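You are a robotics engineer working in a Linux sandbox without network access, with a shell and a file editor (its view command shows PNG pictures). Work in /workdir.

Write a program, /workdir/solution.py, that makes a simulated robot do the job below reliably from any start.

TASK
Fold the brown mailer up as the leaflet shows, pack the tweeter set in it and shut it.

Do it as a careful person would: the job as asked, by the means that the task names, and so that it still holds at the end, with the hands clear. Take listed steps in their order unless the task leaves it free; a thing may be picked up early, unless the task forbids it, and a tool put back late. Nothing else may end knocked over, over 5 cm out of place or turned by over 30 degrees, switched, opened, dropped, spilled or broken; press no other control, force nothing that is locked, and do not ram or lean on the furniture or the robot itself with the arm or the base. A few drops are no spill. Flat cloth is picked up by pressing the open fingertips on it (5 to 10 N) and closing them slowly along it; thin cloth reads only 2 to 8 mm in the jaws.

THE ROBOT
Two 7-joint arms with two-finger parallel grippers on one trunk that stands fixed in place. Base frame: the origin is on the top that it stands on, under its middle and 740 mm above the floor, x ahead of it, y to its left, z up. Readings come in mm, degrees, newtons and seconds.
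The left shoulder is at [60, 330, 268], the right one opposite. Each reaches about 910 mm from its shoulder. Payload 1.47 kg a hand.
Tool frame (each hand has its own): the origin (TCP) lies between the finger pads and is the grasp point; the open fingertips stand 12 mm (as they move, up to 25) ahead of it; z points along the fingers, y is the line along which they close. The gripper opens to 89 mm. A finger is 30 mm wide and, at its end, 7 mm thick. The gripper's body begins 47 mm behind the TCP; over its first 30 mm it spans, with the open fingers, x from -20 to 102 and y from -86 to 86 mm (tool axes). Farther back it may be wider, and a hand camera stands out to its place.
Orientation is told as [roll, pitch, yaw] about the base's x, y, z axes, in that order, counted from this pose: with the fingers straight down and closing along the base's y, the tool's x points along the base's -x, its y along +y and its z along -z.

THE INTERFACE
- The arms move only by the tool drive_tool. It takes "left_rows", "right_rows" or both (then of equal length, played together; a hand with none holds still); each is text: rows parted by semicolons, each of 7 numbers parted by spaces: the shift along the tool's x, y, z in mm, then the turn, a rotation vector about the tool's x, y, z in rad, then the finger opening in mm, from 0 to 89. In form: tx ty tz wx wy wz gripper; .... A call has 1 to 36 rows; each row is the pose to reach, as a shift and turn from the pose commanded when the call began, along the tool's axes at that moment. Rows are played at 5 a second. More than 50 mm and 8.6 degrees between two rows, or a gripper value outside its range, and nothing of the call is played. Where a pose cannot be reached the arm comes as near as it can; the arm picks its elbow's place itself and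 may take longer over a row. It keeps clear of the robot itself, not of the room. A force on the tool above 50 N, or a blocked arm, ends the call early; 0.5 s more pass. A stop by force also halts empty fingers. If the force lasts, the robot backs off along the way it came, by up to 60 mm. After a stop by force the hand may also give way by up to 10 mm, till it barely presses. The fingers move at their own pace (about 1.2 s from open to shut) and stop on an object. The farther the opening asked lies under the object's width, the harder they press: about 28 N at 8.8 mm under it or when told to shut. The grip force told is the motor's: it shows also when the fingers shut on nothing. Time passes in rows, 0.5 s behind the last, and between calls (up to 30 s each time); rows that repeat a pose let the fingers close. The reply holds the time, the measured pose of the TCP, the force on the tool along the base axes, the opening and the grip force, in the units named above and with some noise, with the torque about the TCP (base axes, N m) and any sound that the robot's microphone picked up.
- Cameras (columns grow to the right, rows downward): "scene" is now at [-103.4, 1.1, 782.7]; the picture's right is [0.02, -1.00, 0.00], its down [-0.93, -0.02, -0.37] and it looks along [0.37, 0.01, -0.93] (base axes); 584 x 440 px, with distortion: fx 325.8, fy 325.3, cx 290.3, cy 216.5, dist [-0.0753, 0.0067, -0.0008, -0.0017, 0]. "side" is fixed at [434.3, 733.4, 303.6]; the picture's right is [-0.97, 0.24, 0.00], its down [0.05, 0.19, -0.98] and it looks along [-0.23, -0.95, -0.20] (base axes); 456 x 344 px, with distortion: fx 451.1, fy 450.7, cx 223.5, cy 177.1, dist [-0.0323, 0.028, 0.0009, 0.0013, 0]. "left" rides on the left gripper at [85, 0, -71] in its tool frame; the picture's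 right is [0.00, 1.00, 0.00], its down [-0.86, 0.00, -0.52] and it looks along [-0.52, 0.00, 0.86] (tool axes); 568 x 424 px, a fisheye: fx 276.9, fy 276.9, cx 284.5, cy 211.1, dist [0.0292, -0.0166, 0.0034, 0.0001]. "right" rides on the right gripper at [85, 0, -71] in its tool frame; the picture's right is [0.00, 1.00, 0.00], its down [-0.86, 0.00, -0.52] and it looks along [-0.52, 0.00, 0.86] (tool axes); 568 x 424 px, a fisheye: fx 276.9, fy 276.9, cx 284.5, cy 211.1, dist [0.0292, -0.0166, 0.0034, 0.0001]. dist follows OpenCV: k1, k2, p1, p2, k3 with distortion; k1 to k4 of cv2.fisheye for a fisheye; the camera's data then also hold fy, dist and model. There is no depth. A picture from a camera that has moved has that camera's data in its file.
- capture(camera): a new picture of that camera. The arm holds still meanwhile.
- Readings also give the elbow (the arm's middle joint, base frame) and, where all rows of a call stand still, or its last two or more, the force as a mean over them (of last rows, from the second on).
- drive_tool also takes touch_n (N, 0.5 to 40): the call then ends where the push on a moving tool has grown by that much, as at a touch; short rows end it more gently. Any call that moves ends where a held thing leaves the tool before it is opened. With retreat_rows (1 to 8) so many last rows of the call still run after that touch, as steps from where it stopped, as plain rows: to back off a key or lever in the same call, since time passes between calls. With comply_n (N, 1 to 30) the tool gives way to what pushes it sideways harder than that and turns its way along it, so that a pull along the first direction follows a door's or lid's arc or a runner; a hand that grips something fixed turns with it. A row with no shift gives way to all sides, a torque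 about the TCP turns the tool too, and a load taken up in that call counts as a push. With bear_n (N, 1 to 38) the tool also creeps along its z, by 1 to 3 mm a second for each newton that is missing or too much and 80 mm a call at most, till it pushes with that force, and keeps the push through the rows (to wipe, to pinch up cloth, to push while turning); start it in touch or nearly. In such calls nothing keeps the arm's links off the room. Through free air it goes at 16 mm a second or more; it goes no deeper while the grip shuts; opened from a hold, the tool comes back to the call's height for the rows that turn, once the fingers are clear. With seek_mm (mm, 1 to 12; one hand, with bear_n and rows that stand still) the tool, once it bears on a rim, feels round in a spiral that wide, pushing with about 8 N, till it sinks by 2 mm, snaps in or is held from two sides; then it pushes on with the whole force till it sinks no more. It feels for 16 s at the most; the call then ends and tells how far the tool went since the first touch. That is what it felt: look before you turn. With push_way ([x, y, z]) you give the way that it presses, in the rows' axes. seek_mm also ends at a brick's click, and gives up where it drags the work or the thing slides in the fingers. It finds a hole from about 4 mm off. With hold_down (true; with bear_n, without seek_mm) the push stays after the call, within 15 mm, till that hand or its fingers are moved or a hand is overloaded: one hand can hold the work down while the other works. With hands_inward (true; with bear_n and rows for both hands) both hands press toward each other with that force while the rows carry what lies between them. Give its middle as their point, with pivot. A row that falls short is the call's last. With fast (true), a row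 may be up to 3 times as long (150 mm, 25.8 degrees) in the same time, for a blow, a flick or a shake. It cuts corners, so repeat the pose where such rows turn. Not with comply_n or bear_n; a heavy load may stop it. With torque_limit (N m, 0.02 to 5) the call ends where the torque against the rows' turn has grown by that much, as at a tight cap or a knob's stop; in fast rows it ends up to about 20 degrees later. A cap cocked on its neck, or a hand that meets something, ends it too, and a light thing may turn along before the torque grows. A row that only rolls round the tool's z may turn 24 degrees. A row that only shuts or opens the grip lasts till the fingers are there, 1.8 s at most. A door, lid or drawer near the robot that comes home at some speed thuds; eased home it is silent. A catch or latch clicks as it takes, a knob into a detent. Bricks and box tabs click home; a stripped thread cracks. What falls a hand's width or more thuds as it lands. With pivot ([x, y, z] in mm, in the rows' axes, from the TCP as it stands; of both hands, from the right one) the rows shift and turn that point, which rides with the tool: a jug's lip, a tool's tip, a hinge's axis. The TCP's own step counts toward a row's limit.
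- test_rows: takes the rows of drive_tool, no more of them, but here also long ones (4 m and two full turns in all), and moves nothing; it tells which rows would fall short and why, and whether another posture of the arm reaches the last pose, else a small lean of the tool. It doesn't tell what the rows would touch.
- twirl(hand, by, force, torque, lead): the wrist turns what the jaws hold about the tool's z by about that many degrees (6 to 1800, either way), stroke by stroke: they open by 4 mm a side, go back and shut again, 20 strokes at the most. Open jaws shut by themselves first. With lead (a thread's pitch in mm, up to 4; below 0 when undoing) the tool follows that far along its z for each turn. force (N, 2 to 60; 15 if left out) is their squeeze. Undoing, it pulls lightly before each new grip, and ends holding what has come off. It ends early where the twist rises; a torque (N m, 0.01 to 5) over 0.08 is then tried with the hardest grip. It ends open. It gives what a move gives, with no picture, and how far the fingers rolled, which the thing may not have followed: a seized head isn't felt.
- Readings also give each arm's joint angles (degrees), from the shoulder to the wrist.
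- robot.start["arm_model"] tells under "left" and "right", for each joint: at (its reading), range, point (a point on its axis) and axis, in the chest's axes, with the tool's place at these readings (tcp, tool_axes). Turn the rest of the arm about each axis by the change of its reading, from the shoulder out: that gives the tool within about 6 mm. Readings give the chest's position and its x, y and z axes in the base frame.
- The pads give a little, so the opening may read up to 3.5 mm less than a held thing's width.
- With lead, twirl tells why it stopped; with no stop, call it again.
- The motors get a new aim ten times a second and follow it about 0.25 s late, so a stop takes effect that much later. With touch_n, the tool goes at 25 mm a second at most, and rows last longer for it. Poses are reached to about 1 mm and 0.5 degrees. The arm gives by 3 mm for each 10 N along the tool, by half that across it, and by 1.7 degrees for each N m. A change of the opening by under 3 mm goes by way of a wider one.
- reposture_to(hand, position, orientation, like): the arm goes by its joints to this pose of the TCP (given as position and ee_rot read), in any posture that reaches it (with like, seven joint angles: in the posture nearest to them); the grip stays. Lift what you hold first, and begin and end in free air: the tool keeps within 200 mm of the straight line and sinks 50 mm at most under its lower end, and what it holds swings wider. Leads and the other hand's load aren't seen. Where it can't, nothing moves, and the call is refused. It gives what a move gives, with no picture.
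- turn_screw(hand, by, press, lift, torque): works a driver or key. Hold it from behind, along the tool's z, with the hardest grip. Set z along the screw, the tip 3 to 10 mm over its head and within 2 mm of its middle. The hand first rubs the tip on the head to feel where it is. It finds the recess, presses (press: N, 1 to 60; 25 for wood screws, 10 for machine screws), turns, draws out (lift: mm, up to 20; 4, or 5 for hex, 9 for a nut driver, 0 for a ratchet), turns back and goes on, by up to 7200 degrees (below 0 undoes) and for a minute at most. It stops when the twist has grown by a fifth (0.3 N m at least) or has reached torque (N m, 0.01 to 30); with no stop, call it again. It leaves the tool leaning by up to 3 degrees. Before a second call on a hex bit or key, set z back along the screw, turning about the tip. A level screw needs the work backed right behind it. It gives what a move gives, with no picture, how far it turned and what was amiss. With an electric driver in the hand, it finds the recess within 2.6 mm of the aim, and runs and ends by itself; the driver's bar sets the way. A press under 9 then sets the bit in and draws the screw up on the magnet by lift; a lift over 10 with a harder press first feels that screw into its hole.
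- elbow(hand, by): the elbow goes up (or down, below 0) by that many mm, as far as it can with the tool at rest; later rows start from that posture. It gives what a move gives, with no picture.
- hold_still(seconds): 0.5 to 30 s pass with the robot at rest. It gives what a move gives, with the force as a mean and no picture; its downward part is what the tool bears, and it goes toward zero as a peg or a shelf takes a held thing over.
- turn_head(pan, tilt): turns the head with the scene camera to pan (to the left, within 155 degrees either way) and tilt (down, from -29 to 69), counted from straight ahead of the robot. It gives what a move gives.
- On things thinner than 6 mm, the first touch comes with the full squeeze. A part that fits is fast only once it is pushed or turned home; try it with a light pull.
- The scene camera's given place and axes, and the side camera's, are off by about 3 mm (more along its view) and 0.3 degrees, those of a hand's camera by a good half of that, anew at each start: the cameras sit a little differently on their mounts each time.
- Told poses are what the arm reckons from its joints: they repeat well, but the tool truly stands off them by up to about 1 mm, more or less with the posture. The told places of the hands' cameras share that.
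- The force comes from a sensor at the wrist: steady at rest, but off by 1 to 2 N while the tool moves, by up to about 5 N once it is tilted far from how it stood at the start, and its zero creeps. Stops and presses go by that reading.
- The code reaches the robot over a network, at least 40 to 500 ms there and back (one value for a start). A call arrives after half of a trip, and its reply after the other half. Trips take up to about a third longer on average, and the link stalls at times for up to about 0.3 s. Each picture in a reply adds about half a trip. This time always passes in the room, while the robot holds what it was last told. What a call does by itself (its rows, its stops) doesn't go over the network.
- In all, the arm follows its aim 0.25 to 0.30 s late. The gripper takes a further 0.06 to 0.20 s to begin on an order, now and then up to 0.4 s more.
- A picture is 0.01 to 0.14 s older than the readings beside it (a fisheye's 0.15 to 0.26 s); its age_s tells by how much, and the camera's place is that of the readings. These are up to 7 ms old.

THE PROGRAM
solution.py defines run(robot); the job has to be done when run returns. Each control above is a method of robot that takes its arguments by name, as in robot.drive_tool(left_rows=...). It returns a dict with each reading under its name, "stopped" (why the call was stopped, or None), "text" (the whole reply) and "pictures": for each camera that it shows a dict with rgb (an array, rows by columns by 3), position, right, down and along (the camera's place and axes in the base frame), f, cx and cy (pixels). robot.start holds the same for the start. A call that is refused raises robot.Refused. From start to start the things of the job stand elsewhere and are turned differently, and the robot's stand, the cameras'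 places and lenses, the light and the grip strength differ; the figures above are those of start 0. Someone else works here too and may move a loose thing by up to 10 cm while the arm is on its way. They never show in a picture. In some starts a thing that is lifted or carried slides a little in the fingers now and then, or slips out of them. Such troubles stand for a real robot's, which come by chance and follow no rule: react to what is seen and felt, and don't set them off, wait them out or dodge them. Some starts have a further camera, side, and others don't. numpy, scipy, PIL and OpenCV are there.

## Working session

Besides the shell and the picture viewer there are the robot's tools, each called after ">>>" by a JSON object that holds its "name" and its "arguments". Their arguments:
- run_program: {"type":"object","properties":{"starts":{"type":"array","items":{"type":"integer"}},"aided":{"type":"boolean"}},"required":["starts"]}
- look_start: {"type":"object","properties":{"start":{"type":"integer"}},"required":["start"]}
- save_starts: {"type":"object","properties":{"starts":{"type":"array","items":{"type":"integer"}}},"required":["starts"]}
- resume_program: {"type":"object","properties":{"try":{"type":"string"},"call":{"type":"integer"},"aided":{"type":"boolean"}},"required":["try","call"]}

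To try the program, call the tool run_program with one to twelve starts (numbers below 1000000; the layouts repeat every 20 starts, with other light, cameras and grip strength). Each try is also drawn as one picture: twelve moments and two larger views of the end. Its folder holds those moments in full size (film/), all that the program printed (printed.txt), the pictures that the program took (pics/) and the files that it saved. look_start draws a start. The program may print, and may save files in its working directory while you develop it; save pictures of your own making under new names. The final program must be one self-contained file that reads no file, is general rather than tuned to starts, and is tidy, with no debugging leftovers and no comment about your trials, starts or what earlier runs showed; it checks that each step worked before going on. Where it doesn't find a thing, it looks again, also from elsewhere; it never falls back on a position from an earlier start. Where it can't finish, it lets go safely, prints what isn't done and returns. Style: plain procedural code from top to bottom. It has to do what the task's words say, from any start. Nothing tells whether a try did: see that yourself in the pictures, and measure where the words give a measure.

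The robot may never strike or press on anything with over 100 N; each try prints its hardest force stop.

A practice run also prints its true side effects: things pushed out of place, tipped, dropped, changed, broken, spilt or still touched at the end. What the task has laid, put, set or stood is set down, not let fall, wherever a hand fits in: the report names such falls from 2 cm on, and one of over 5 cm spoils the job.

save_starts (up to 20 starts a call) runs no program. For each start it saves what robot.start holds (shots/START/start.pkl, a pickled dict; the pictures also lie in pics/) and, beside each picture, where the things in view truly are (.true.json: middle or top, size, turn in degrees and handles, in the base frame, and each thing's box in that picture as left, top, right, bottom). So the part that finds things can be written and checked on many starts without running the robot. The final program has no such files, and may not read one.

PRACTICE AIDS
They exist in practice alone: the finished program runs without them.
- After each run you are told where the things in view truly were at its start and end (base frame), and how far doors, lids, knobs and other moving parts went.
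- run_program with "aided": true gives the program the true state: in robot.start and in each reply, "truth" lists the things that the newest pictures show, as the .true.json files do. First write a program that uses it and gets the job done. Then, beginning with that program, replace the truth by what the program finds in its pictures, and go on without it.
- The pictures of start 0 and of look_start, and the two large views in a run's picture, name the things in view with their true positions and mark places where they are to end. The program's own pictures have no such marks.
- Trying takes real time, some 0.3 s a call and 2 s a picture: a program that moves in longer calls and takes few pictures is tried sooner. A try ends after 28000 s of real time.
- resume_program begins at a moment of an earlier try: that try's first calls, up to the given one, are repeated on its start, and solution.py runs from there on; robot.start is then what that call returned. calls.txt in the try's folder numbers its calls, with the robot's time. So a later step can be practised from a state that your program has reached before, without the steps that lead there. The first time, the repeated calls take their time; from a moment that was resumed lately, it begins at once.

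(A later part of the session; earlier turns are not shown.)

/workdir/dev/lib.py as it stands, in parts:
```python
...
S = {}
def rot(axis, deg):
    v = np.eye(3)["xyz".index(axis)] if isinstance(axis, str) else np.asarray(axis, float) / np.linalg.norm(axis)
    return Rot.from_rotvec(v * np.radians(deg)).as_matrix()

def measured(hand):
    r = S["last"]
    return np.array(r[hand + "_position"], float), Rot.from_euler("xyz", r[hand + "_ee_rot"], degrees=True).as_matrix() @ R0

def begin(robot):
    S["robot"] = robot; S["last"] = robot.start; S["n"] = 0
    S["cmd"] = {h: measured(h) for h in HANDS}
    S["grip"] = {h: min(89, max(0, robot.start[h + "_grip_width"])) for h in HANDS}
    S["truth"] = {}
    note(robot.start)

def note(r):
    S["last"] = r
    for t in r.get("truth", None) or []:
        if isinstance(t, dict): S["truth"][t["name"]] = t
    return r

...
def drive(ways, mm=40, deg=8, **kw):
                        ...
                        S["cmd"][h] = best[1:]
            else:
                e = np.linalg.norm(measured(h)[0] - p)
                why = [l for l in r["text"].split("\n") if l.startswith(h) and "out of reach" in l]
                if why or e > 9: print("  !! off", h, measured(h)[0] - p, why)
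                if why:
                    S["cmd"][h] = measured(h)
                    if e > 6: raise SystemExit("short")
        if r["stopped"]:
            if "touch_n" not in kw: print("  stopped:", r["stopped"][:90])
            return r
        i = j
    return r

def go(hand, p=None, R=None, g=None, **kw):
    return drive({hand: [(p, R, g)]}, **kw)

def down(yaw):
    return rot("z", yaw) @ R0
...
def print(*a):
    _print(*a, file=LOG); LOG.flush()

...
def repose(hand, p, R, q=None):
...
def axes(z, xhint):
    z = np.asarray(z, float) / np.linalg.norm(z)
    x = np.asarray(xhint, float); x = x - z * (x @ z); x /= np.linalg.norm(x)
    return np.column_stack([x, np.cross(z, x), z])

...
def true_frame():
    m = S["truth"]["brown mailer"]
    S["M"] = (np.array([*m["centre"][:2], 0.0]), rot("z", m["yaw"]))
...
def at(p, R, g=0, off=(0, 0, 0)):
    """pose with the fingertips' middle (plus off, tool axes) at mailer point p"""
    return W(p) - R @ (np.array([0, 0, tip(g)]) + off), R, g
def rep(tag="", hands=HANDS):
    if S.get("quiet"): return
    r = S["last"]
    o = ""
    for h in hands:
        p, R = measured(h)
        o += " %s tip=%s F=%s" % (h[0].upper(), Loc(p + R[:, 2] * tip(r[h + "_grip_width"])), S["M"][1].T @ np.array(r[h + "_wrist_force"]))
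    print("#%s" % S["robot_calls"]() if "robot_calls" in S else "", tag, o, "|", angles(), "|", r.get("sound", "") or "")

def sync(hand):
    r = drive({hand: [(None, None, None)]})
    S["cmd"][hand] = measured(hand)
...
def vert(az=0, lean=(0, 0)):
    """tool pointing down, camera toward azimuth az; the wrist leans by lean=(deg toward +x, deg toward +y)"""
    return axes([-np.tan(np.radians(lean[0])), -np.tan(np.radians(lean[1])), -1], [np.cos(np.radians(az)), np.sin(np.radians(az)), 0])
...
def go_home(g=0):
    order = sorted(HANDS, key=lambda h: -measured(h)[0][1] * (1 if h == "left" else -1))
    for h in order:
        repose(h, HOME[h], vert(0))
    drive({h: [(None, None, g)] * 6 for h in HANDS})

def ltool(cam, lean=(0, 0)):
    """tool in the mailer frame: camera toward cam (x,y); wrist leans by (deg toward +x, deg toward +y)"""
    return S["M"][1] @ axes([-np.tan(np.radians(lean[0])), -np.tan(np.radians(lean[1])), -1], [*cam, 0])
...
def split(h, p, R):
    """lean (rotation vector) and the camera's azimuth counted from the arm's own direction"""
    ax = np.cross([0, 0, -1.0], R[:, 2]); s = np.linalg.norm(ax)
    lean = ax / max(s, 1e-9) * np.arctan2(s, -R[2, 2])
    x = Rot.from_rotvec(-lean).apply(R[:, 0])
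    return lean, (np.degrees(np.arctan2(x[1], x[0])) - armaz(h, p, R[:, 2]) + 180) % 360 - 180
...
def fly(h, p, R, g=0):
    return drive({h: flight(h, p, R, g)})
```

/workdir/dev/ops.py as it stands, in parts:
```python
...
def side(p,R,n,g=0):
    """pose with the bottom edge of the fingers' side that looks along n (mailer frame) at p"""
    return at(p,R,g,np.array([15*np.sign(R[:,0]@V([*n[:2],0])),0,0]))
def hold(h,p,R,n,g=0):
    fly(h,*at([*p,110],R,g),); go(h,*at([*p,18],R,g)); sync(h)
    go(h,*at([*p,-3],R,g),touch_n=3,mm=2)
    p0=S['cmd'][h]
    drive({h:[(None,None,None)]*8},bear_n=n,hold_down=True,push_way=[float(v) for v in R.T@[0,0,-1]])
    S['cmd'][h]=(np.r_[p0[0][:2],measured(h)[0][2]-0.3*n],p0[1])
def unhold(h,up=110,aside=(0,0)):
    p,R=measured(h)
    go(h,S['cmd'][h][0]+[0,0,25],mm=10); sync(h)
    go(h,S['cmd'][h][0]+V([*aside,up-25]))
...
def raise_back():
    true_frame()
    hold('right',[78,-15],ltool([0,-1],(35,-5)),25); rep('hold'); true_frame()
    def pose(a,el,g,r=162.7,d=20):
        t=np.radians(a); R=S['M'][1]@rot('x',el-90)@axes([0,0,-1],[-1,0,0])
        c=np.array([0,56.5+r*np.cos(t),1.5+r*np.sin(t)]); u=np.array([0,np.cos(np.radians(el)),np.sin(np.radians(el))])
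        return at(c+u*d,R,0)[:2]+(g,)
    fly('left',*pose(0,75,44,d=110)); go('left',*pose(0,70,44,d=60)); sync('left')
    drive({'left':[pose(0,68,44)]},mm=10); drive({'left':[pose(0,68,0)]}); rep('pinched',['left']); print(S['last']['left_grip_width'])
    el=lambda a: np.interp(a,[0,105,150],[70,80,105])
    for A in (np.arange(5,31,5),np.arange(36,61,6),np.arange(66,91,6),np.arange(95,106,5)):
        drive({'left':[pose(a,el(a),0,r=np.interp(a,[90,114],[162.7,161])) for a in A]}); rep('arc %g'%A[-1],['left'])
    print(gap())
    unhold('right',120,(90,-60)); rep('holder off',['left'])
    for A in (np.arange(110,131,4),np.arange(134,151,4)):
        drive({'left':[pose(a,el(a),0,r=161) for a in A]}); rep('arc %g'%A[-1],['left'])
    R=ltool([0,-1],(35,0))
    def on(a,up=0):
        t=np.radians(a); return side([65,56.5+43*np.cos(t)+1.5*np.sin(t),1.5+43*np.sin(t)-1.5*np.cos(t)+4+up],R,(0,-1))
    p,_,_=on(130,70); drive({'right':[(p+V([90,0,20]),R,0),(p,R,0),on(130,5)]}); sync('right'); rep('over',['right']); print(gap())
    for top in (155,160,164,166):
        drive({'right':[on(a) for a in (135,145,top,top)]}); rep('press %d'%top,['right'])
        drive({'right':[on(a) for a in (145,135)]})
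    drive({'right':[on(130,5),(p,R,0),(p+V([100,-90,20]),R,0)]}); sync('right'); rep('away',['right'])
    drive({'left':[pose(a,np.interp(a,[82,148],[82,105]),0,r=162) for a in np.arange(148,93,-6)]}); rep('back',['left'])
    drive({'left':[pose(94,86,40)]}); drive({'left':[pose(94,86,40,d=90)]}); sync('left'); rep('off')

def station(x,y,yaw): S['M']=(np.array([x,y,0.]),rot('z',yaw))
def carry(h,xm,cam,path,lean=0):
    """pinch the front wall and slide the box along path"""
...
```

```bash
cd /workdir; dev/lg top 200 | sed -E 's/M=[^F]*//'
```

```text
 top R tip=[41.4 -37.3 25. ] F=[-1.7 -12.3 11. ] | FW=144.9 lfe=-20.8 rfe=-20.8
 back R tip=[42.3 -97.2 37.2] F=[-0. -0.1 -0.5] | FW=74.2 lfe=-8.3 rfe=-8.3
 top R tip=[41.7 -34.2 21.5] F=[-4.1 -13.6 15.9] | FW=151.1 lfe=-41 rfe=-41
 back R tip=[41.9 -94.1 38.3] F=[0.1 -0.1 -0.5] | FW=81 lfe=-25 rfe=-25
 top R tip=[41.7 -31.8 16.5] F=[-1.2 -9.2 8.4] | FW=158.6 lfe=-69.8 rfe=-69.8
 back R tip=[42.1 -92.8 38.3] F=[-0.1 0. -0.6] | FW=86 lfe=-32.9 rfe=-32.9
 top R tip=[41.8 -31.6 15.9] F=[-1.4 -9.5 10.2] | FW=159.5 lfe=-73 rfe=-73
 back R tip=[41.8 -92.3 39.1] F=[0.1 -0. -0.6] | FW=89.2 lfe=-35.6 rfe=-35.6
 off R tip=[42. -102. 129.] F=[0.1 -0.2 -0.7] | FW=89.2 lfe=-35.6 rfe=-35.6
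 hold L tip=[-1.2 284.5 130.2] F=[-0.2 0.4 -0.1] R tip=[10.4 150.5 3.6] F=[-3.8 -8.5 32.1] | FW=89.1 
 push 17.2 L tip=[9.6 281.2 1.2] F=[5.3 17.5 3.7] | FW=89.1 
 first L tip=[8. 275.3 22.4] F=[1.9 15.4 1.5] | FW=89.1 TF=25.6
 low L tip=[10. 286.7 0.9] F=[-0.1 0.3 0.1] | FW=89.1 TF=7
 push 7.7 L tip=[9.4 280.5 0.9] F=[1.3 8. 1.6] | FW=89.1 TF=6.7
 early L tip=[9.5 268.9 27.1] F=[0.4 16.6 7.7] | FW=89.1 TF=42.6
 top L tip=[9.7 217.3 31.7] F=[0.1 4.3 1.6] | FW=89.1 TF=120.4
 back L tip=[9.7 265.3 23.6] F=[0.1 0.3 -0.1] | FW=89.1 TF=60.8
 off L tip=[10. 275.8 114.3] F=[-0.2 0.4 0. ] | FW=89.1 TF=60.8
 hold L tip=[14.9 276.5 114.2] F=[-0.1 0.1 -0.3] R tip=[78.5 -14.4 4.7] F=[-4.6 -0.7 24.5] | FW=89.1 lfe=-35.5 rfe=-35.5 TF=60.7
 pinched L tip=[0.1 227.2 19.2] F=[-0.6 1.4 -0.3] | FW=89.1 lfe=-35.5 rfe=-35.5 TF=67.6
3.3
 arc 30 L tip=[-0.4 203. 100.1] F=[1. -2.1 -4.1] | FW=89.1 BW=24 lfe=-35.5 rfe=-35.5 LID=8.9 TF=40.1
 arc 60 L tip=[0.4 143.1 161.4] F=[0.4 -1.3 -6.6] | FW=89.1 BW=53.9 lfe=-35.5 rfe=-35.5 LID=8 TF=13.5
 arc 90 L tip=[-0.1 61.3 183.6] F=[0.2 1.9 -6.6] | FW=89.1 BW=84.5 lfe=-35.5 rfe=-35.5 LID=6.8 TF=-12.7
 arc 105 L tip=[-0.3 18.8 177. ] F=[0. 3.4 -5.1] | FW=89.1 BW=100 lfe=-35.5 rfe=-35.5 LID=6.7 rw=-3.9 TF=-25.9
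(104.3, 'body')
 holder off L tip=[0. 18.5 179.9] F=[-0.7 0.6 2.3] | FW=88.8 BW=94.9 lfe=-35.5 rfe=-35.5 LID=6.4 TF=-21.6
 arc 130 L tip=[0. -48.8 147.8] F=[0. 0. 2.8] | FW=88.7 BW=123.3 lfe=-35.5 rfe=-35.5 LID=7.4 TF=-37
 arc 150 L tip=[-0. -88. 103.6] F=[-0.4 1. 2.5] | FW=88.5 BW=137.6 lfe=-35.5 rfe=-35.5 rbe=-2.8 LID=16.3 TF=-48.8
 !! off right [-0.7 -0.3 47.9] ['right hand out of reach, approached as far as the arm can: row 8 (row 8: the arm would meet the other arm; short by 15.0 mm and 0.0 degrees)']
127 234.6 s drive_tool
short
21:49
```

```bash
cd /workdir; python3 - <<'EOF'
s=open('dev/ops.py').read()
a=s.index("    R=ltool([0,-1],(35,0))\n    def on"); b=s.index("    drive({'left':[pose(a,np.interp(a,[82,148]")
s=s[:a]+"    lower_back()\ndef lid_pose(a,el,g,r=162.7,d=20):\n    t=np.radians(a); R=S['M'][1]@rot('x',el-90)@axes([0,0,-1],[-1,0,0])\n    c=np.array([0,56.5+r*np.cos(t),1.5+r*np.sin(t)]); u=np.array([0,np.cos(np.radians(el)),np.sin(np.radians(el))])\n    return at(c+u*d,R,0)[:2]+(g,)\ndef lower_back():\n    pose=lid_pose\n"+s[b:]
s=s.replace("np.arange(148,93,-6)]","np.arange(148,81,-6)]").replace("pose(94,86,40)]}); drive({'left':[pose(94,86,40,d=90)]","pose(82,82,40)]}); drive({'left':[pose(82,82,40,d=90)]")
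s+='''
def wait(sec):
    r=note(S['robot'].hold_still(seconds=sec)); return r
def press_back(top=160):
    true_frame()
    hold('right',[170,0],ltool([1,0],(10,0)),25,70); rep('hold'); true_frame()
    h='left'; R=ltool([0,1],(-8,8))
    def on(a,r,off=1.5):
        t,u=np.radians(a),np.radians(a+7)
        p=np.array([56.5,1.5])+min(r,53)*np.array([np.cos(t),np.sin(t)])+max(r-53,0)*np.array([np.cos(u),np.sin(u)])+off*np.array([np.sin(t),-np.cos(t)])
        return side([45,*p],R,(0,-1))
    fly(h,*side([45,135,250],R,(0,-1))); go(h,*side([45,125,155],R,(0,-1))); sync(h)
    for P in ([(76,152),(85,142),(95,125)],[(102,110),(108,95),(114,78)],[(120,60),(126,50),(135,47)],[(145,44),(152,42)],[(top,41)]*2):
        drive({h:[on(*q) for q in P]},mm=10); rep('spiral %s'%(P[-1],),[h])
    for i in range(3):
        wait(3); rep('dwell',[h])
    drive({h:[on(*q) for q in [(150,43),(135,47),(120,60),(108,95),(95,125),(85,142)]]},mm=15); rep('back',[h])
    drive({h:[side([45,110,160],R,(0,-1)),side([45,120,260],R,(0,-1))]}); sync(h); rep('off',[h])
    unhold('right')
'''
open('dev/ops.py','w').write(s)
EOF
cat > solution.py <<'EOF'
import sys; sys.path.insert(0,'/workdir/dev')
from ops import *
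from lib import print
def run(robot):
    begin(robot); station(220,-143,1); S['grip']['left']=0
    lower_back()
    go('left',S['cmd']['left'][0]+[40,0,30])
    go('right',S['cmd']['right'][0]+[0,0,120])
    repose('right',[380,-400,280],vert(0))
    fly('left',np.array([260,-190,290.]),vert(0),40)
    carry('left',25,1,[(280,-130,0),(290,-60,-30),(280,0,-60),(230,50,-90)])
    go('left',S['cmd']['left'][0]+[0,0,120])
    go_home()
    rep('end')
    press_back()
    go('right',S['cmd']['right'][0]+[0,0,120])
    go_home()
    rep('end')
EOF
tail -4 runs/035_start7/trace.txt | cut -c1-80; tail -4 runs/035_start7/calls.txt
```

```text
t=228.7  R [167.5 -75.3 116.9] F[-0.2 -0.2 -0.6] g0  M=[220.0, -159.0, 2.0] 1 ti
t=230.5  L [  0.  -48.8 147.8] F[0.  0.  2.8] g3  M=[220.0, -146.0, 2.0] 2 tilt0
t=232.4  L [ -0.  -88.  103.6] F[-0.4  1.   2.5] g3  M=[220.0, -144.0, 2.0] 2 ti
t=234.6  R [64.3 44.7 92.3] F[-0.  -0.4 -0.5] g0  M=[221.0, -144.0, 2.0] 1 tilt0
124 228.7 s drive_tool
125 230.5 s drive_tool
126 232.4 s drive_tool
127 234.6 s drive_tool
```

>>> {"name": "resume_program", "arguments": {"try": "035_start7", "call": 126, "aided": true}}

```text
start 7: the program ran to its end; ended at 326 s after 48 calls; force stops 0; side effects: none; picture: runs/036_start7/film.png
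truly, at the start (base frame, mm): brown mailer middle [246.0, -151.0, 2.0], turned 79.0 degrees; tweeter set middle [205.0, 242.0, 19.0], turned 65.0 degrees; brown mailer inside top [242.0, -150.0, 3.0], turned 79.0 degrees; brown mailer right inner wall middle [280.0, 30.0, 2.0], turned to 0.0 degrees (shut 90.0, open 0.0); brown mailer left front ear middle [305.0, -283.0, 2.0], turned to -0.0 degrees (shut 90.0, open 0.0); brown mailer right wall top middle [275.0, 1.0, 2.0], turned to 0.0 degrees (shut 90.0, open 0.0); brown mailer right front ear middle [349.0, -48.0, 2.0], turned to -0.0 degrees (shut 90.0, open 0.0); brown mailer right outer wall middle [269.0, -28.0, 2.0], turned to -0.0 degrees (shut 90.0, open 0.0); brown mailer front wall middle [328.0, -166.0, 2.0], turned to 0.0 degrees (shut 90.0, open 0.0); brown mailer left wall top middle [218.0, -303.0, 2.0], turned to 0.0 degrees (shut 90.0, open 0.0); brown mailer left outer wall middle [224.0, -274.0, 2.0], turned to -0.0 degrees (shut 90.0, open 0.0); brown mailer left inner wall middle [213.0, -332.0, 2.0], turned to 0.0 degrees (shut 90.0, open 0.0); brown mailer right back ear middle [188.0, -18.0, 2.0], turned to 0.0 degrees (shut 90.0, open 0.0); brown mailer left back ear middle [144.0, -254.0, 2.0], turned to 0.0 degrees (shut 90.0, open 0.0); brown mailer right lid wing middle [103.0, -16.0, 2.0], turned to 0.0 degrees (shut 90.0, open 0.0); brown mailer back wall middle [165.0, -136.0, 2.0], turned to -0.0 degrees (shut 90.0, open 0.0)
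truly, at the end (base frame, mm): brown mailer middle [229.0, 47.0, 2.0], turned -90.0 degrees; tweeter set middle [232.0, 331.0, 19.0], turned 179.0 degrees; brown mailer inside top [233.0, 47.0, 3.0], turned -90.0 degrees; brown mailer left lid wing middle [363.0, 153.0, 69.0], turned to 0.3 degrees (shut 90.0, open 0.0); brown mailer tuck flap middle [377.0, 47.0, 135.0], turned to 62.0 degrees (shut 90.0, open 0.0); brown mailer left back ear middle [310.0, 167.0, 11.0], turned to 0.1 degrees (shut 90.0, open 0.0); brown mailer right lid wing middle [362.0, -60.0, 69.0], turned to 0.3 degrees (shut 90.0, open 0.0); brown mailer left inner wall middle [230.0, 232.0, 2.0], turned to 0.2 degrees (shut 90.0, open 0.0); brown mailer left wall top middle [230.0, 202.0, 2.0], turned to 0.9 degrees (shut 90.0, open 0.0); brown mailer lid middle [362.0, 47.0, 68.0], turned to 39.2 degrees (shut 90.0, open 0.0); brown mailer left outer wall middle [230.0, 172.0, 2.0], turned to 0.2 degrees (shut 90.0, open 0.0); brown mailer left front ear middle [156.0, 163.0, 25.0], turned to -35.4 degrees (shut 90.0, open 0.0); brown mailer right inner wall middle [228.0, -137.0, 2.0], turned to 0.5 degrees (shut 90.0, open 0.0); brown mailer right wall top middle [228.0, -107.0, 2.0], turned to -0.5 degrees (shut 90.0, open 0.0); brown mailer right back ear middle [308.0, -73.0, 11.0], turned to 0.2 degrees (shut 90.0, open 0.0); brown mailer right outer wall middle [228.0, -78.0, 2.0], turned to -0.0 degrees (shut 90.0, open 0.0)
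truly, parts that move: brown mailer right inner wall turns from 90 (shut) to 0 (open) degrees: 0 at the start, 0 to 0.6 on the way, 0.5 at the end; brown mailer left front ear turns from 90 (shut) to 0 (open) degrees: -0 at the start, -73 to 0.3 on the way, -35.4 at the end; brown mailer right wall top turns from 90 (shut) to 0 (open) degrees: 0 at the start, -0.5 to 0 on the way, -0.5 at the end; brown mailer right front ear turns from 90 (shut) to 0 (open) degrees: -0 at the start, -73 to -0 on the way, -35.4 at the end; brown mailer right outer wall turns from 90 (shut) to 0 (open) degrees: -0 at the start, -0 to 0.5 on the way, -0 at the end; brown mailer front wall turns from 90 (shut) to 0 (open) degrees: 0 at the start, -0.4 to 159.5 on the way, 84 at the end; brown mailer left wall top turns from 90 (shut) to 0 (open) degrees: 0 at the start, 0 to 1.2 on the way, 0.9 at the end; brown mailer left outer wall turns from 90 (shut) to 0 (open) degrees: -0 at the start, -0 to 0.3 on the way, 0.2 at the end
```

```bash
cd /workdir; dev/lg . 200
```

```text
 back L tip=[0.3 81.3 179.4] F=[-0.1 0.2 0. ] | M=[221, -151, 2.0] 0 FW=88.2 BW=76.8 rfe=-35.5 LID=4.1 
 off L tip=[0.1 90.8 249.6] F=[-0.2 0.3 -0.2] R tip=[167.5 -71.5 116.9] F=[0.2 -0.4 -0.7] | M=[222, -151, 2.0] 0 FW=88.2 BW=68.4 rfe=-35.5 LID=3.3 
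 FW pinched 2.9 L tip=[25.3 -58.9 27.5] F=[0.2 0.3 -0.7] | M=[222, -151, 2.0] 0 FW=84.7 BW=67.7 lfe=-35.5 rfe=-35.5 LID=3.1
 carried L tip=[25.5 -60.1 29.1] F=[-0.6 0. -0.2] | M=[228, 48, 3.0] -90 tilt1 FW=83.8 BW=65.3 lfe=-35.5 rfe=-35.5 LID=2.8
 off L tip=[26.1 -67.2 159.1] F=[-0.5 -0.1 -0.5] R tip=[450.5 149.8 256.1] F=[0.3 -0. -0.7] | M=[229, 48, 2.0] -90 FW=84.1 BW=65.1 lfe=-35.5 rfe=-35.5 LID=2.8 
 end L tip=[-180. 70.3 235.6] F=[-0.2 0. -0.4] R tip=[279.9 70.1 236. ] F=[0.3 0.2 -0.7] | M=[229, 48, 2.0] -90 BW=65.1 lfe=-35.5 LID=2.8 
 hold L tip=[-182.1 71.2 235.7] F=[-0.2 -0.2 -0.3] R tip=[169.4 1.3 4.6] F=[1.4 -4.2 24.1] | M=[229, 48, 2.0] -90 FW=84 BW=65.1 rfe=-35.5 LID=2.8 
 spiral (95, 125) L tip=[46.1 52.2 122.4] F=[-0.3 0. -0.4] | M=[229, 48, 2.0] -90 FW=84 BW=61.1 rfe=-35.5 LID=2.6 TF=65.1
 spiral (114, 78) L tip=[44.9 37.2 68.4] F=[-0.3 -0.2 -0.6] | M=[229, 48, 2.0] -90 FW=84 BW=61.1 rfe=-35.5 LID=2.6 TF=65.1
 !! off left [12.8 -3.3 14.7] []
 spiral (135, 47) L tip=[48.9 53.2 48.3] F=[-5.4 13.8 21.2] | M=[229, 48, 2.0] -90 FW=84 BW=49.5 rfe=-35.5 ri=0.5 LID=11.3 TF=88.6
 spiral (152, 42) L tip=[46.8 37.8 24.4] F=[-2.2 2.8 7.3] | M=[229, 48, 2.0] -90 FW=84 rfe=-35.5 LID=79 TF=70
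 spiral (160, 41) L tip=[47.8 39.2 21.9] F=[-3.8 4.3 12.9] | M=[229, 48, 2.0] -90 FW=84 rfe=-35.5 LID=78.9 TF=70
 dwell L tip=[47.7 39. 21.8] F=[-3.6 4.1 12.9] | M=[229, 48, 2.0] -90 FW=84 rfe=-35.5 LID=79.1 TF=69.9
 dwell L tip=[47.8 38.9 21.8] F=[-3.8 4.2 13.2] | M=[229, 48, 2.0] -90 FW=84 rfe=-35.5 LID=79.1 TF=69.9
 dwell L tip=[47.8 38.9 21.8] F=[-3.4 3.8 13.1] | M=[229, 47, 2.0] -90 FW=84 rfe=-35.5 LID=79.1 TF=69.9
 back L tip=[45.6 73.7 139.6] F=[-0.1 0. -0.7] | M=[229, 48, 2.0] -90 FW=84 BW=22.7 rfe=-35.4 LID=44.5 TF=65.1
 off L tip=[45.7 134.5 256.9] F=[-0.3 -0.1 -0.7] | M=[229, 48, 2.0] -90 FW=84 BW=20.9 lfe=-35.4 rfe=-35.4 LID=39.2 TF=62
 stopped: stopped in row 3 (right hand): the held thing left the tool; the commanded pose is now the
 end L tip=[-182. 71.2 235.4] F=[-0.1 0.2 -0.4] R tip=[278.1 70.8 235.6] F=[0.3 0.2 -0.5] | M=[229, 47, 2.0] -90 lfe=-35.4 LID=39.2 TF=62
174 326.0 s drive_tool
22:01
```

```bash
cd /workdir; python3 - <<'EOF'
s=open('dev/ops.py').read()
a=s.index("def press_back")
s=s[:a]+'''def press_back(top=160,held=False):
    true_frame()
    if not held: hold('right',[170,0],ltool([1,0],(10,0)),25,70); rep('hold'); true_frame()
    h='left'; R=ltool([-1,0],(-8,8))
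    def lead(y,z): return at([30,y+7,z+1],R)
    def on(a,r,off=1.5):
        t,u=np.radians(a),np.radians(a+5)
        p=np.array([56.5,1.5])+min(r,53)*np.array([np.cos(t),np.sin(t)])+max(r-53,0)*np.array([np.cos(u),np.sin(u)])+off*np.array([np.sin(t),-np.cos(t)])
        return lead(*p)
    fly(h,*lead(165,230)); go(h,*lead(165,128)); sync(h)
    for P in ([(58,148),(75,148),(95,148),(110,145)],[(118,125),(125,100)],[(130,70),(134,52),(138,46)],[(145,44),(152,42)],[(top,41)]*2):
        drive({h:[on(*q) for q in P]},mm=12); rep('spiral %s'%(P[-1],),[h])
    for i in range(3):
        wait(3); rep('dwell',[h])
    drive({h:[on(*q) for q in [(150,43),(136,48),(125,100),(110,145),(95,148),(80,148)]]},mm=15); rep('back',[h])
    drive({h:[lead(100,160),lead(100,260)]}); sync(h); rep('off',[h])
    unhold('right')
'''
open('dev/ops.py','w').write(s)
s=open('dev/lib.py').read()
s=s.replace('''print("#%s" % S["robot_calls"]() if "robot_calls" in S else "", tag, o,''','''print("@%.1f" % r["t"], tag, o,''')
s=s.replace('''        if r["stopped"]:
            if "touch_n" not in kw: print("  stopped:", r["stopped"][:90])
''','''        if r["stopped"]:
            if "touch_n" not in kw: print("  stopped:", r["stopped"][:90])
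            if "held thing left" in r["stopped"] and not S.get("carrying"):
                rest = {}
                for h in dense:
                    k = int(np.argmin([np.linalg.norm(x[0] - measured(h)[0]) for x in dense[h][i:j]])) + i
                    S["cmd"][h] = measured(h); rest[h] = k
                k = min(max(rest.values()) + 1, n - 1)
                return drive({h: dense[h][k:] for h in dense}, 48, 8.5, **kw)
''')
open('dev/lib.py','w').write(s)
EOF
cat > dev/lg <<'EOF'
#!/usr/bin/env python3
import sys,re,glob,time,os
f=os.environ.get('RUN') or sorted(glob.glob('/workdir/runs/*'))[-1]
pat=sys.argv[1] if len(sys.argv)>1 else '.'; w=int(sys.argv[2]) if len(sys.argv)>2 else 220
calls={}
for l in open(f+'/calls.txt'):
    p=l.split()
    if len(p)>2 and p[0].isdigit(): calls[p[1]]=p[0]
on=False; last={}
for l in open(f+'/log.txt'):
    on=on or re.search(pat,l)
    if not on or l.startswith('repose'): continue
    l=re.sub(r'@([\d.]+)',lambda m:'#'+calls.get(m[1],'?'),l.rstrip())
    def ang(m):
        v=float(m[2]); old=last.get(m[1],0)
        if abs(v-old)<0.5 or (abs(v)<2 and abs(old)<2): return ''
        last[m[1]]=v; return m[0]
    l=re.sub(r' (FW|BW|[lr][fb]e|[lr][otiw]|LID|TF)=(-?[\d.]+)',ang,l)
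    m=re.search(r'M=\[[^\]]*\] \S+ tilt\S+',l)
    if m:
        if last.get('M')==m[0]: l=l.replace(m[0],'')
        last['M']=m[0]
    l=re.sub(r' +',' ',l).replace('.0,',',').replace('[ ','[').replace(' tilt0','').replace(', 2.0]',']').rstrip('| ')
    print(l[:w])
print(open(f+'/calls.txt').read().split('\n')[-2][:60]); print(open(f+'/printed.txt').read()[-400:].strip()); print(time.strftime('%H:%M'))
EOF
cat > solution.py <<'EOF'
import sys; sys.path.insert(0,'/workdir/dev')
from ops import *
from lib import print
def run(robot):
    begin(robot); S['grip']['right']=70
    press_back(160,True)
    go('right',S['cmd']['right'][0]+[0,0,120])
    go_home()
    rep('end')
EOF
grep -n "bear_n" runs/036_start7/trace.txt | cut -c1-80; sed -n 148,156p runs/036_start7/calls.txt
```

```text
24:t=284.7 bear_n=25,hold_down=True R [169.4   1.3   4.6] F[ 1.4 -4.2 24.1] g76 
148 274.4 s drive_tool
149 277.6 s drive_tool
150 278.8 s drive_tool
151 279.6 s drive_tool
152 281.9 s drive_tool
153 284.7 s drive_tool
154 287.4 s drive_tool
155 288.6 s drive_tool
156 289.4 s drive_tool
```

>>> {"name": "resume_program", "arguments": {"try": "036_start7", "call": 153, "aided": true}}

```text
start 7: the program ran to its end; ended at 332 s after 22 calls; force stops 0; side effects: none; picture: runs/037_start7/film.png
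truly, at the start (base frame, mm): brown mailer middle [246.0, -151.0, 2.0], turned 79.0 degrees; tweeter set middle [205.0, 242.0, 19.0], turned 65.0 degrees; brown mailer inside top [242.0, -150.0, 3.0], turned 79.0 degrees; brown mailer right inner wall middle [280.0, 30.0, 2.0], turned to 0.0 degrees (shut 90.0, open 0.0); brown mailer left front ear middle [305.0, -283.0, 2.0], turned to -0.0 degrees (shut 90.0, open 0.0); brown mailer right wall top middle [275.0, 1.0, 2.0], turned to 0.0 degrees (shut 90.0, open 0.0); brown mailer right front ear middle [349.0, -48.0, 2.0], turned to -0.0 degrees (shut 90.0, open 0.0); brown mailer right outer wall middle [269.0, -28.0, 2.0], turned to -0.0 degrees (shut 90.0, open 0.0); brown mailer front wall middle [328.0, -166.0, 2.0], turned to 0.0 degrees (shut 90.0, open 0.0); brown mailer left wall top middle [218.0, -303.0, 2.0], turned to 0.0 degrees (shut 90.0, open 0.0); brown mailer left outer wall middle [224.0, -274.0, 2.0], turned to -0.0 degrees (shut 90.0, open 0.0); brown mailer left inner wall middle [213.0, -332.0, 2.0], turned to 0.0 degrees (shut 90.0, open 0.0); brown mailer right back ear middle [188.0, -18.0, 2.0], turned to 0.0 degrees (shut 90.0, open 0.0); brown mailer left back ear middle [144.0, -254.0, 2.0], turned to 0.0 degrees (shut 90.0, open 0.0); brown mailer right lid wing middle [103.0, -16.0, 2.0], turned to 0.0 degrees (shut 90.0, open 0.0); brown mailer back wall middle [165.0, -136.0, 2.0], turned to -0.0 degrees (shut 90.0, open 0.0)
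truly, at the end (base frame, mm): brown mailer middle [229.0, 48.0, 2.0], turned -90.0 degrees; tweeter set middle [232.0, 331.0, 19.0], turned 179.0 degrees; brown mailer inside top [233.0, 48.0, 3.0], turned -90.0 degrees; brown mailer left lid wing middle [284.0, 154.0, 111.0], turned to 0.3 degrees (shut 90.0, open 0.0); brown mailer tuck flap middle [279.0, 48.0, 187.0], turned to 6.4 degrees (shut 90.0, open 0.0); brown mailer right lid wing middle [283.0, -59.0, 111.0], turned to 1.5 degrees (shut 90.0, open 0.0); brown mailer lid middle [284.0, 47.0, 109.0], turned to 3.5 degrees (shut 90.0, open 0.0); brown mailer left back ear middle [292.0, 166.0, 27.0], turned to -14.0 degrees (shut 90.0, open 0.0); brown mailer left inner wall middle [229.0, 232.0, 2.0], turned to 0.2 degrees (shut 90.0, open 0.0); brown mailer left wall top middle [229.0, 203.0, 2.0], turned to 0.9 degrees (shut 90.0, open 0.0); brown mailer left outer wall middle [229.0, 173.0, 2.0], turned to 0.1 degrees (shut 90.0, open 0.0); brown mailer right back ear middle [291.0, -71.0, 27.0], turned to -14.0 degrees (shut 90.0, open 0.0); brown mailer right inner wall middle [228.0, -137.0, 2.0], turned to 0.6 degrees (shut 90.0, open 0.0); brown mailer left front ear middle [156.0, 163.0, 25.0], turned to -35.4 degrees (shut 90.0, open 0.0); brown mailer right wall top middle [228.0, -107.0, 2.0], turned to -0.6 degrees (shut 90.0, open 0.0); brown mailer back wall middle [286.0, 47.0, 28.0], turned to 88.7 degrees (shut 90.0, open 0.0)
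truly, parts that move: brown mailer right inner wall turns from 90 (shut) to 0 (open) degrees: 0 at the start, 0 to 0.7 on the way, 0.6 at the end; brown mailer left front ear turns from 90 (shut) to 0 (open) degrees: -0 at the start, -35.5 to -0 on the way, -35.4 at the end; brown mailer right wall top turns from 90 (shut) to 0 (open) degrees: 0 at the start, -0.6 to 0 on the way, -0.6 at the end; brown mailer right front ear turns from 90 (shut) to 0 (open) degrees: -0 at the start, -35.5 to -0 on the way, -35.4 at the end; brown mailer right outer wall turns from 90 (shut) to 0 (open) degrees: -0 at the start, -0 to 0.1 on the way, -0 at the end; brown mailer front wall turns from 90 (shut) to 0 (open) degrees: 0 at the start, 0 to 88.5 on the way, 84 at the end; brown mailer left wall top turns from 90 (shut) to 0 (open) degrees: 0 at the start, 0 to 0.9 on the way, 0.9 at the end; brown mailer left outer wall turns from 90 (shut) to 0 (open) degrees: -0 at the start, -0 to 0.3 on the way, 0.1 at the end
```

```bash
cd /workdir; dev/lg . 200
```

```text
#157 spiral (110, 145) L tip=[31. 6.7 134.9] F=[-0.8 0.5 -0.3] | M=[229, 48] -90 FW=84 BW=110.5 lfe=-35.5 rfe=-35.5 LID=5.4 TF=6.9
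#158 spiral (125, 100) L tip=[31.6 2.7 81.6] F=[-0.6 0.4 0.5] | BW=125.1 LID=6
#159 spiral (138, 46) L tip=[32. 30.5 34.4] F=[-0.5 1.4 3.9] | BW=135.7 LID=3.6
#160 spiral (152, 42) L tip=[33.4 30.8 28.4] F=[-1.4 4. 12.4] | BW=140 lbe=-5.9 rbe=-5.9
 !! off left [5. -3.7 7.8] []
#161 spiral (160, 41) L tip=[33.8 30.8 25.7] F=[-3.3 4.1 19.3] | BW=143.1 lbe=-12.2 rbe=-12.2
#162 dwell L tip=[34.1 29.2 23.5] F=[-1.6 3.2 14.9] | BW=147.4 lbe=-25.7 rbe=-25.7
#163 dwell L tip=[33.8 28.9 22.9] F=[-1. 3.2 13.7] | BW=148.4 lbe=-28.6 rbe=-28.6
#164 dwell L tip=[33.8 28.7 22.7] F=[-0.6 3.2 13. ] | BW=148.9 lbe=-30.9 rbe=-30.9
#165 back L tip=[30.9 81.3 147.3] F=[-0.1 0. -0.7] | M=[228, 48] -90 BW=91.4 lbe=-14 rbe=-14 TF=6.4
#167 off L tip=[30.1 105.1 259.7] F=[-0.1 -0.2 -0.4] | M=[229, 48] -90 BW=88.7
 stopped: stopped in row 3 (right hand): the held thing left the tool; the commanded pose is now the
#175 end L tip=[-181.5 70.6 235.6] F=[-0.3 0.1 -0.4] R tip=[277.6 71. 235.5] F=[0. 0.2 -0.8]
175 331.8 s drive_tool

22:06
```

```bash
cd /workdir; cat > solution.py <<'EOF'
import sys; sys.path.insert(0,'/workdir/dev')
from ops import *
from lib import print
def run(robot):
    begin(robot); station(220,-143,1); S['grip']['left']=0
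    drive({'left':[lid_pose(154,105,0,r=161)]}); rep('top',['left'])
    for i in range(2):
        for k in range(3): wait(10); rep('dwell',['left'])
        lower_back(); wait(5); rep('rest',['left'])
        if i: break
        true_frame()
        break
EOF
```

```text
(no output)
```

>>> {"name": "resume_program", "arguments": {"try": "035_start7", "call": 126, "aided": true}}

```text
start 7: the program ran to its end; ended at 278 s after 9 calls; force stops 0; side effects: none; picture: runs/038_start7/film.png
truly, at the start (base frame, mm): brown mailer middle [246.0, -151.0, 2.0], turned 79.0 degrees; tweeter set middle [205.0, 242.0, 19.0], turned 65.0 degrees; brown mailer inside top [242.0, -150.0, 3.0], turned 79.0 degrees; brown mailer right inner wall middle [280.0, 30.0, 2.0], turned to 0.0 degrees (shut 90.0, open 0.0); brown mailer left front ear middle [305.0, -283.0, 2.0], turned to -0.0 degrees (shut 90.0, open 0.0); brown mailer right wall top middle [275.0, 1.0, 2.0], turned to 0.0 degrees (shut 90.0, open 0.0); brown mailer right front ear middle [349.0, -48.0, 2.0], turned to -0.0 degrees (shut 90.0, open 0.0); brown mailer right outer wall middle [269.0, -28.0, 2.0], turned to -0.0 degrees (shut 90.0, open 0.0); brown mailer front wall middle [328.0, -166.0, 2.0], turned to 0.0 degrees (shut 90.0, open 0.0); brown mailer left wall top middle [218.0, -303.0, 2.0], turned to 0.0 degrees (shut 90.0, open 0.0); brown mailer left outer wall middle [224.0, -274.0, 2.0], turned to -0.0 degrees (shut 90.0, open 0.0); brown mailer left inner wall middle [213.0, -332.0, 2.0], turned to 0.0 degrees (shut 90.0, open 0.0); brown mailer right back ear middle [188.0, -18.0, 2.0], turned to 0.0 degrees (shut 90.0, open 0.0); brown mailer left back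 ear middle [144.0, -254.0, 2.0], turned to 0.0 degrees (shut 90.0, open 0.0); brown mailer right lid wing middle [103.0, -16.0, 2.0], turned to 0.0 degrees (shut 90.0, open 0.0); brown mailer back wall middle [165.0, -136.0, 2.0], turned to -0.0 degrees (shut 90.0, open 0.0)
truly, at the end (base frame, mm): brown mailer middle [222.0, -146.0, 2.0], turned 0.0 degrees; tweeter set middle [232.0, 331.0, 19.0], turned 179.0 degrees; brown mailer inside top [221.0, -142.0, 3.0], turned 0.0 degrees; brown mailer tuck flap middle [221.0, -61.0, 185.0], turned to -1.4 degrees (shut 90.0, open 0.0); brown mailer right front ear middle [337.0, -217.0, 26.0], turned to -35.5 degrees (shut 90.0, open 0.0); brown mailer right inner wall middle [406.0, -145.0, 2.0], turned to -0.0 degrees (shut 90.0, open 0.0); brown mailer right wall top middle [376.0, -145.0, 2.0], turned to -0.0 degrees (shut 90.0, open 0.0); brown mailer right outer wall middle [347.0, -145.0, 2.0], turned to 0.1 degrees (shut 90.0, open 0.0); brown mailer right lid wing middle [327.0, -70.0, 109.0], turned to 0.3 degrees (shut 90.0, open 0.0); brown mailer lid middle [221.0, -70.0, 107.0], turned to 8.5 degrees (shut 90.0, open 0.0); brown mailer right back ear middle [341.0, -82.0, 26.0], turned to -1.3 degrees (shut 90.0, open 0.0); brown mailer left lid wing middle [115.0, -71.0, 109.0], turned to 0.3 degrees (shut 90.0, open 0.0); brown mailer front wall middle [222.0, -203.0, 28.0], turned to 88.2 degrees (shut 90.0, open 0.0); brown mailer back wall middle [221.0, -83.0, 27.0], turned to 75.3 degrees (shut 90.0, open 0.0); brown mailer left back ear middle [102.0, -83.0, 26.0], turned to -1.3 degrees (shut 90.0, open 0.0); brown mailer left outer wall middle [97.0, -147.0, 2.0], turned to 0.1 degrees (shut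 90.0, open 0.0)
truly, parts that move: brown mailer right inner wall turns from 90 (shut) to 0 (open) degrees: 0 at the start, 0 to 0 on the way, -0 at the end; brown mailer left front ear turns from 90 (shut) to 0 (open) degrees: -0 at the start, -35.5 to -0 on the way, -35.5 at the end; brown mailer right wall top turns from 90 (shut) to 0 (open) degrees: 0 at the start, 0 to 0 on the way, -0 at the end; brown mailer right front ear turns from 90 (shut) to 0 (open) degrees: -0 at the start, -35.5 to -0 on the way, -35.5 at the end; brown mailer right outer wall turns from 90 (shut) to 0 (open) degrees: -0 at the start, -0 to 0.1 on the way, 0.1 at the end; brown mailer front wall turns from 90 (shut) to 0 (open) degrees: 0 at the start, 0 to 88.5 on the way, 88.2 at the end; brown mailer left wall top turns from 90 (shut) to 0 (open) degrees: 0 at the start, 0 to 0 on the way, 0 at the end; brown mailer left outer wall turns from 90 (shut) to 0 (open) degrees: -0 at the start, -0 to 0.1 on the way, 0.1 at the end
```

```bash
cd /workdir; dev/lg . 200
```

```text
#127 top L tip=[0.3 -93.2 91.7] F=[-0.3 0.8 2.7] | M=[222, -144] 1 FW=88.3 BW=139.4 lfe=-35.5 rfe=-35.5 rbe=-5.9 LID=20.4 TF=-54.1
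#128 dwell L tip=[0.3 -93.2 91.5] F=[-0.2 0.4 2.2] | rbe=-7.7
#129 dwell L tip=[0.3 -93.3 91.4] F=[0.8 0.8 2.1]
#130 dwell L tip=[0.2 -93.3 91.5] F=[0.1 0.7 1.9]
#131 back L tip=[-0.1 82.1 180. ] F=[-0.1 0.3 0. ] | M=[221, -146] 0 BW=75.1 rbe=-1.3 LID=8.6 TF=-1.5
#134 off L tip=[0.1 90.6 250.3] F=[-0.1 0.4 -0.6] R tip=[167.5 -71.5 116.9] F=[0.2 -0.4 -0.6] | M=[222, -146] 0
#135 rest L tip=[0.2 90.6 250.4] F=[-0.3 0.4 -0.4]
135 277.8 s hold_still

22:08
```

```bash
cd /workdir; cat > solution.py <<'EOF'
import sys; sys.path.insert(0,'/workdir/dev')
from ops import *
from lib import print
def run(robot):
    begin(robot); station(220,-143,1); S['grip']['left']=0
    pose=lid_pose
    drive({'left':[pose(a,np.interp(a,[82,148],[82,105]),0,r=162) for a in np.arange(148,99,-6)]}); rep('back',['left'])
    drive({'left':[pose(100,88,70)]}); rep('open',['left']); drive({'left':[pose(100,88,70,d=90)]}); sync('left'); rep('off')
    wait(10); rep('rest',['left'])
EOF
```

```text
(no output)
```

>>> {"name": "resume_program", "arguments": {"try": "038_start7", "call": 130, "aided": true}}

```text
start 7: the program ran to its end; ended at 283 s after 5 calls; force stops 0; side effects: none; picture: runs/039_start7/film.png
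truly, at the start (base frame, mm): brown mailer middle [246.0, -151.0, 2.0], turned 79.0 degrees; tweeter set middle [205.0, 242.0, 19.0], turned 65.0 degrees; brown mailer inside top [242.0, -150.0, 3.0], turned 79.0 degrees; brown mailer right inner wall middle [280.0, 30.0, 2.0], turned to 0.0 degrees (shut 90.0, open 0.0); brown mailer left front ear middle [305.0, -283.0, 2.0], turned to -0.0 degrees (shut 90.0, open 0.0); brown mailer right wall top middle [275.0, 1.0, 2.0], turned to 0.0 degrees (shut 90.0, open 0.0); brown mailer right front ear middle [349.0, -48.0, 2.0], turned to -0.0 degrees (shut 90.0, open 0.0); brown mailer right outer wall middle [269.0, -28.0, 2.0], turned to -0.0 degrees (shut 90.0, open 0.0); brown mailer front wall middle [328.0, -166.0, 2.0], turned to 0.0 degrees (shut 90.0, open 0.0); brown mailer left wall top middle [218.0, -303.0, 2.0], turned to 0.0 degrees (shut 90.0, open 0.0); brown mailer left outer wall middle [224.0, -274.0, 2.0], turned to -0.0 degrees (shut 90.0, open 0.0); brown mailer left inner wall middle [213.0, -332.0, 2.0], turned to 0.0 degrees (shut 90.0, open 0.0); brown mailer right back ear middle [188.0, -18.0, 2.0], turned to 0.0 degrees (shut 90.0, open 0.0); brown mailer left back ear middle [144.0, -254.0, 2.0], turned to 0.0 degrees (shut 90.0, open 0.0); brown mailer right lid wing middle [103.0, -16.0, 2.0], turned to 0.0 degrees (shut 90.0, open 0.0); brown mailer back wall middle [165.0, -136.0, 2.0], turned to -0.0 degrees (shut 90.0, open 0.0)
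truly, at the end (base frame, mm): brown mailer middle [223.0, -165.0, 2.0], turned 0.0 degrees; tweeter set middle [232.0, 331.0, 19.0], turned 179.0 degrees; brown mailer inside top [223.0, -161.0, 3.0], turned 0.0 degrees; brown mailer tuck flap middle [222.0, -103.0, 187.0], turned to -7.0 degrees (shut 90.0, open 0.0); brown mailer right front ear middle [338.0, -236.0, 26.0], turned to -35.5 degrees (shut 90.0, open 0.0); brown mailer right lid wing middle [329.0, -103.0, 110.0], turned to 0.3 degrees (shut 90.0, open 0.0); brown mailer right inner wall middle [407.0, -164.0, 2.0], turned to -0.0 degrees (shut 90.0, open 0.0); brown mailer right wall top middle [377.0, -164.0, 2.0], turned to -0.0 degrees (shut 90.0, open 0.0); brown mailer right outer wall middle [348.0, -164.0, 2.0], turned to 0.2 degrees (shut 90.0, open 0.0); brown mailer lid middle [222.0, -103.0, 109.0], turned to 8.8 degrees (shut 90.0, open 0.0); brown mailer right back ear middle [342.0, -104.0, 26.0], turned to -1.2 degrees (shut 90.0, open 0.0); brown mailer left lid wing middle [116.0, -104.0, 110.0], turned to 0.3 degrees (shut 90.0, open 0.0); brown mailer front wall middle [223.0, -222.0, 28.0], turned to 88.2 degrees (shut 90.0, open 0.0); brown mailer back wall middle [222.0, -105.0, 28.0], turned to 82.9 degrees (shut 90.0, open 0.0); brown mailer left back ear middle [103.0, -105.0, 26.0], turned to -1.2 degrees (shut 90.0, open 0.0); brown mailer left front ear middle [108.0, -236.0, 26.0], turned to -35.5 degrees (shut 90.0, open 0.0)
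truly, parts that move: brown mailer right inner wall turns from 90 (shut) to 0 (open) degrees: 0 at the start, 0 to 0 on the way, -0 at the end; brown mailer left front ear turns from 90 (shut) to 0 (open) degrees: -0 at the start, -35.5 to -0 on the way, -35.5 at the end; brown mailer right wall top turns from 90 (shut) to 0 (open) degrees: 0 at the start, 0 to 0 on the way, -0 at the end; brown mailer right front ear turns from 90 (shut) to 0 (open) degrees: -0 at the start, -35.5 to -0 on the way, -35.5 at the end; brown mailer right outer wall turns from 90 (shut) to 0 (open) degrees: -0 at the start, -0 to 0.2 on the way, 0.2 at the end; brown mailer front wall turns from 90 (shut) to 0 (open) degrees: 0 at the start, 0 to 88.5 on the way, 88.2 at the end; brown mailer left wall top turns from 90 (shut) to 0 (open) degrees: 0 at the start, 0 to 0 on the way, 0 at the end; brown mailer left outer wall turns from 90 (shut) to 0 (open) degrees: -0 at the start, -0 to 0.3 on the way, 0.3 at the end
```

```bash
cd /workdir; dev/lg . 200
```

```text
#131 back L tip=[1.3 29. 180.9] F=[0. 0.8 -0.4] | M=[223, -151] 0 FW=88.2 BW=91.1 lfe=-35.5 rfe=-35.5 LID=9.1 TF=-11.9
#132 open L tip=[1.4 29. 185.4] F=[-0.2 0.5 -0.5] | M=[223, -165] 0 BW=82.9 TF=-7
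#134 off L tip=[1.4 31. 254.7] F=[-0.2 0.5 -0.4] R tip=[167.5 -71.6 117.2] F=[0.1 -0.3 -0.6]
#135 rest L tip=[1.4 30.9 254.9] F=[-0.3 0.4 -0.4]
135 282.8 s hold_still

22:11
```

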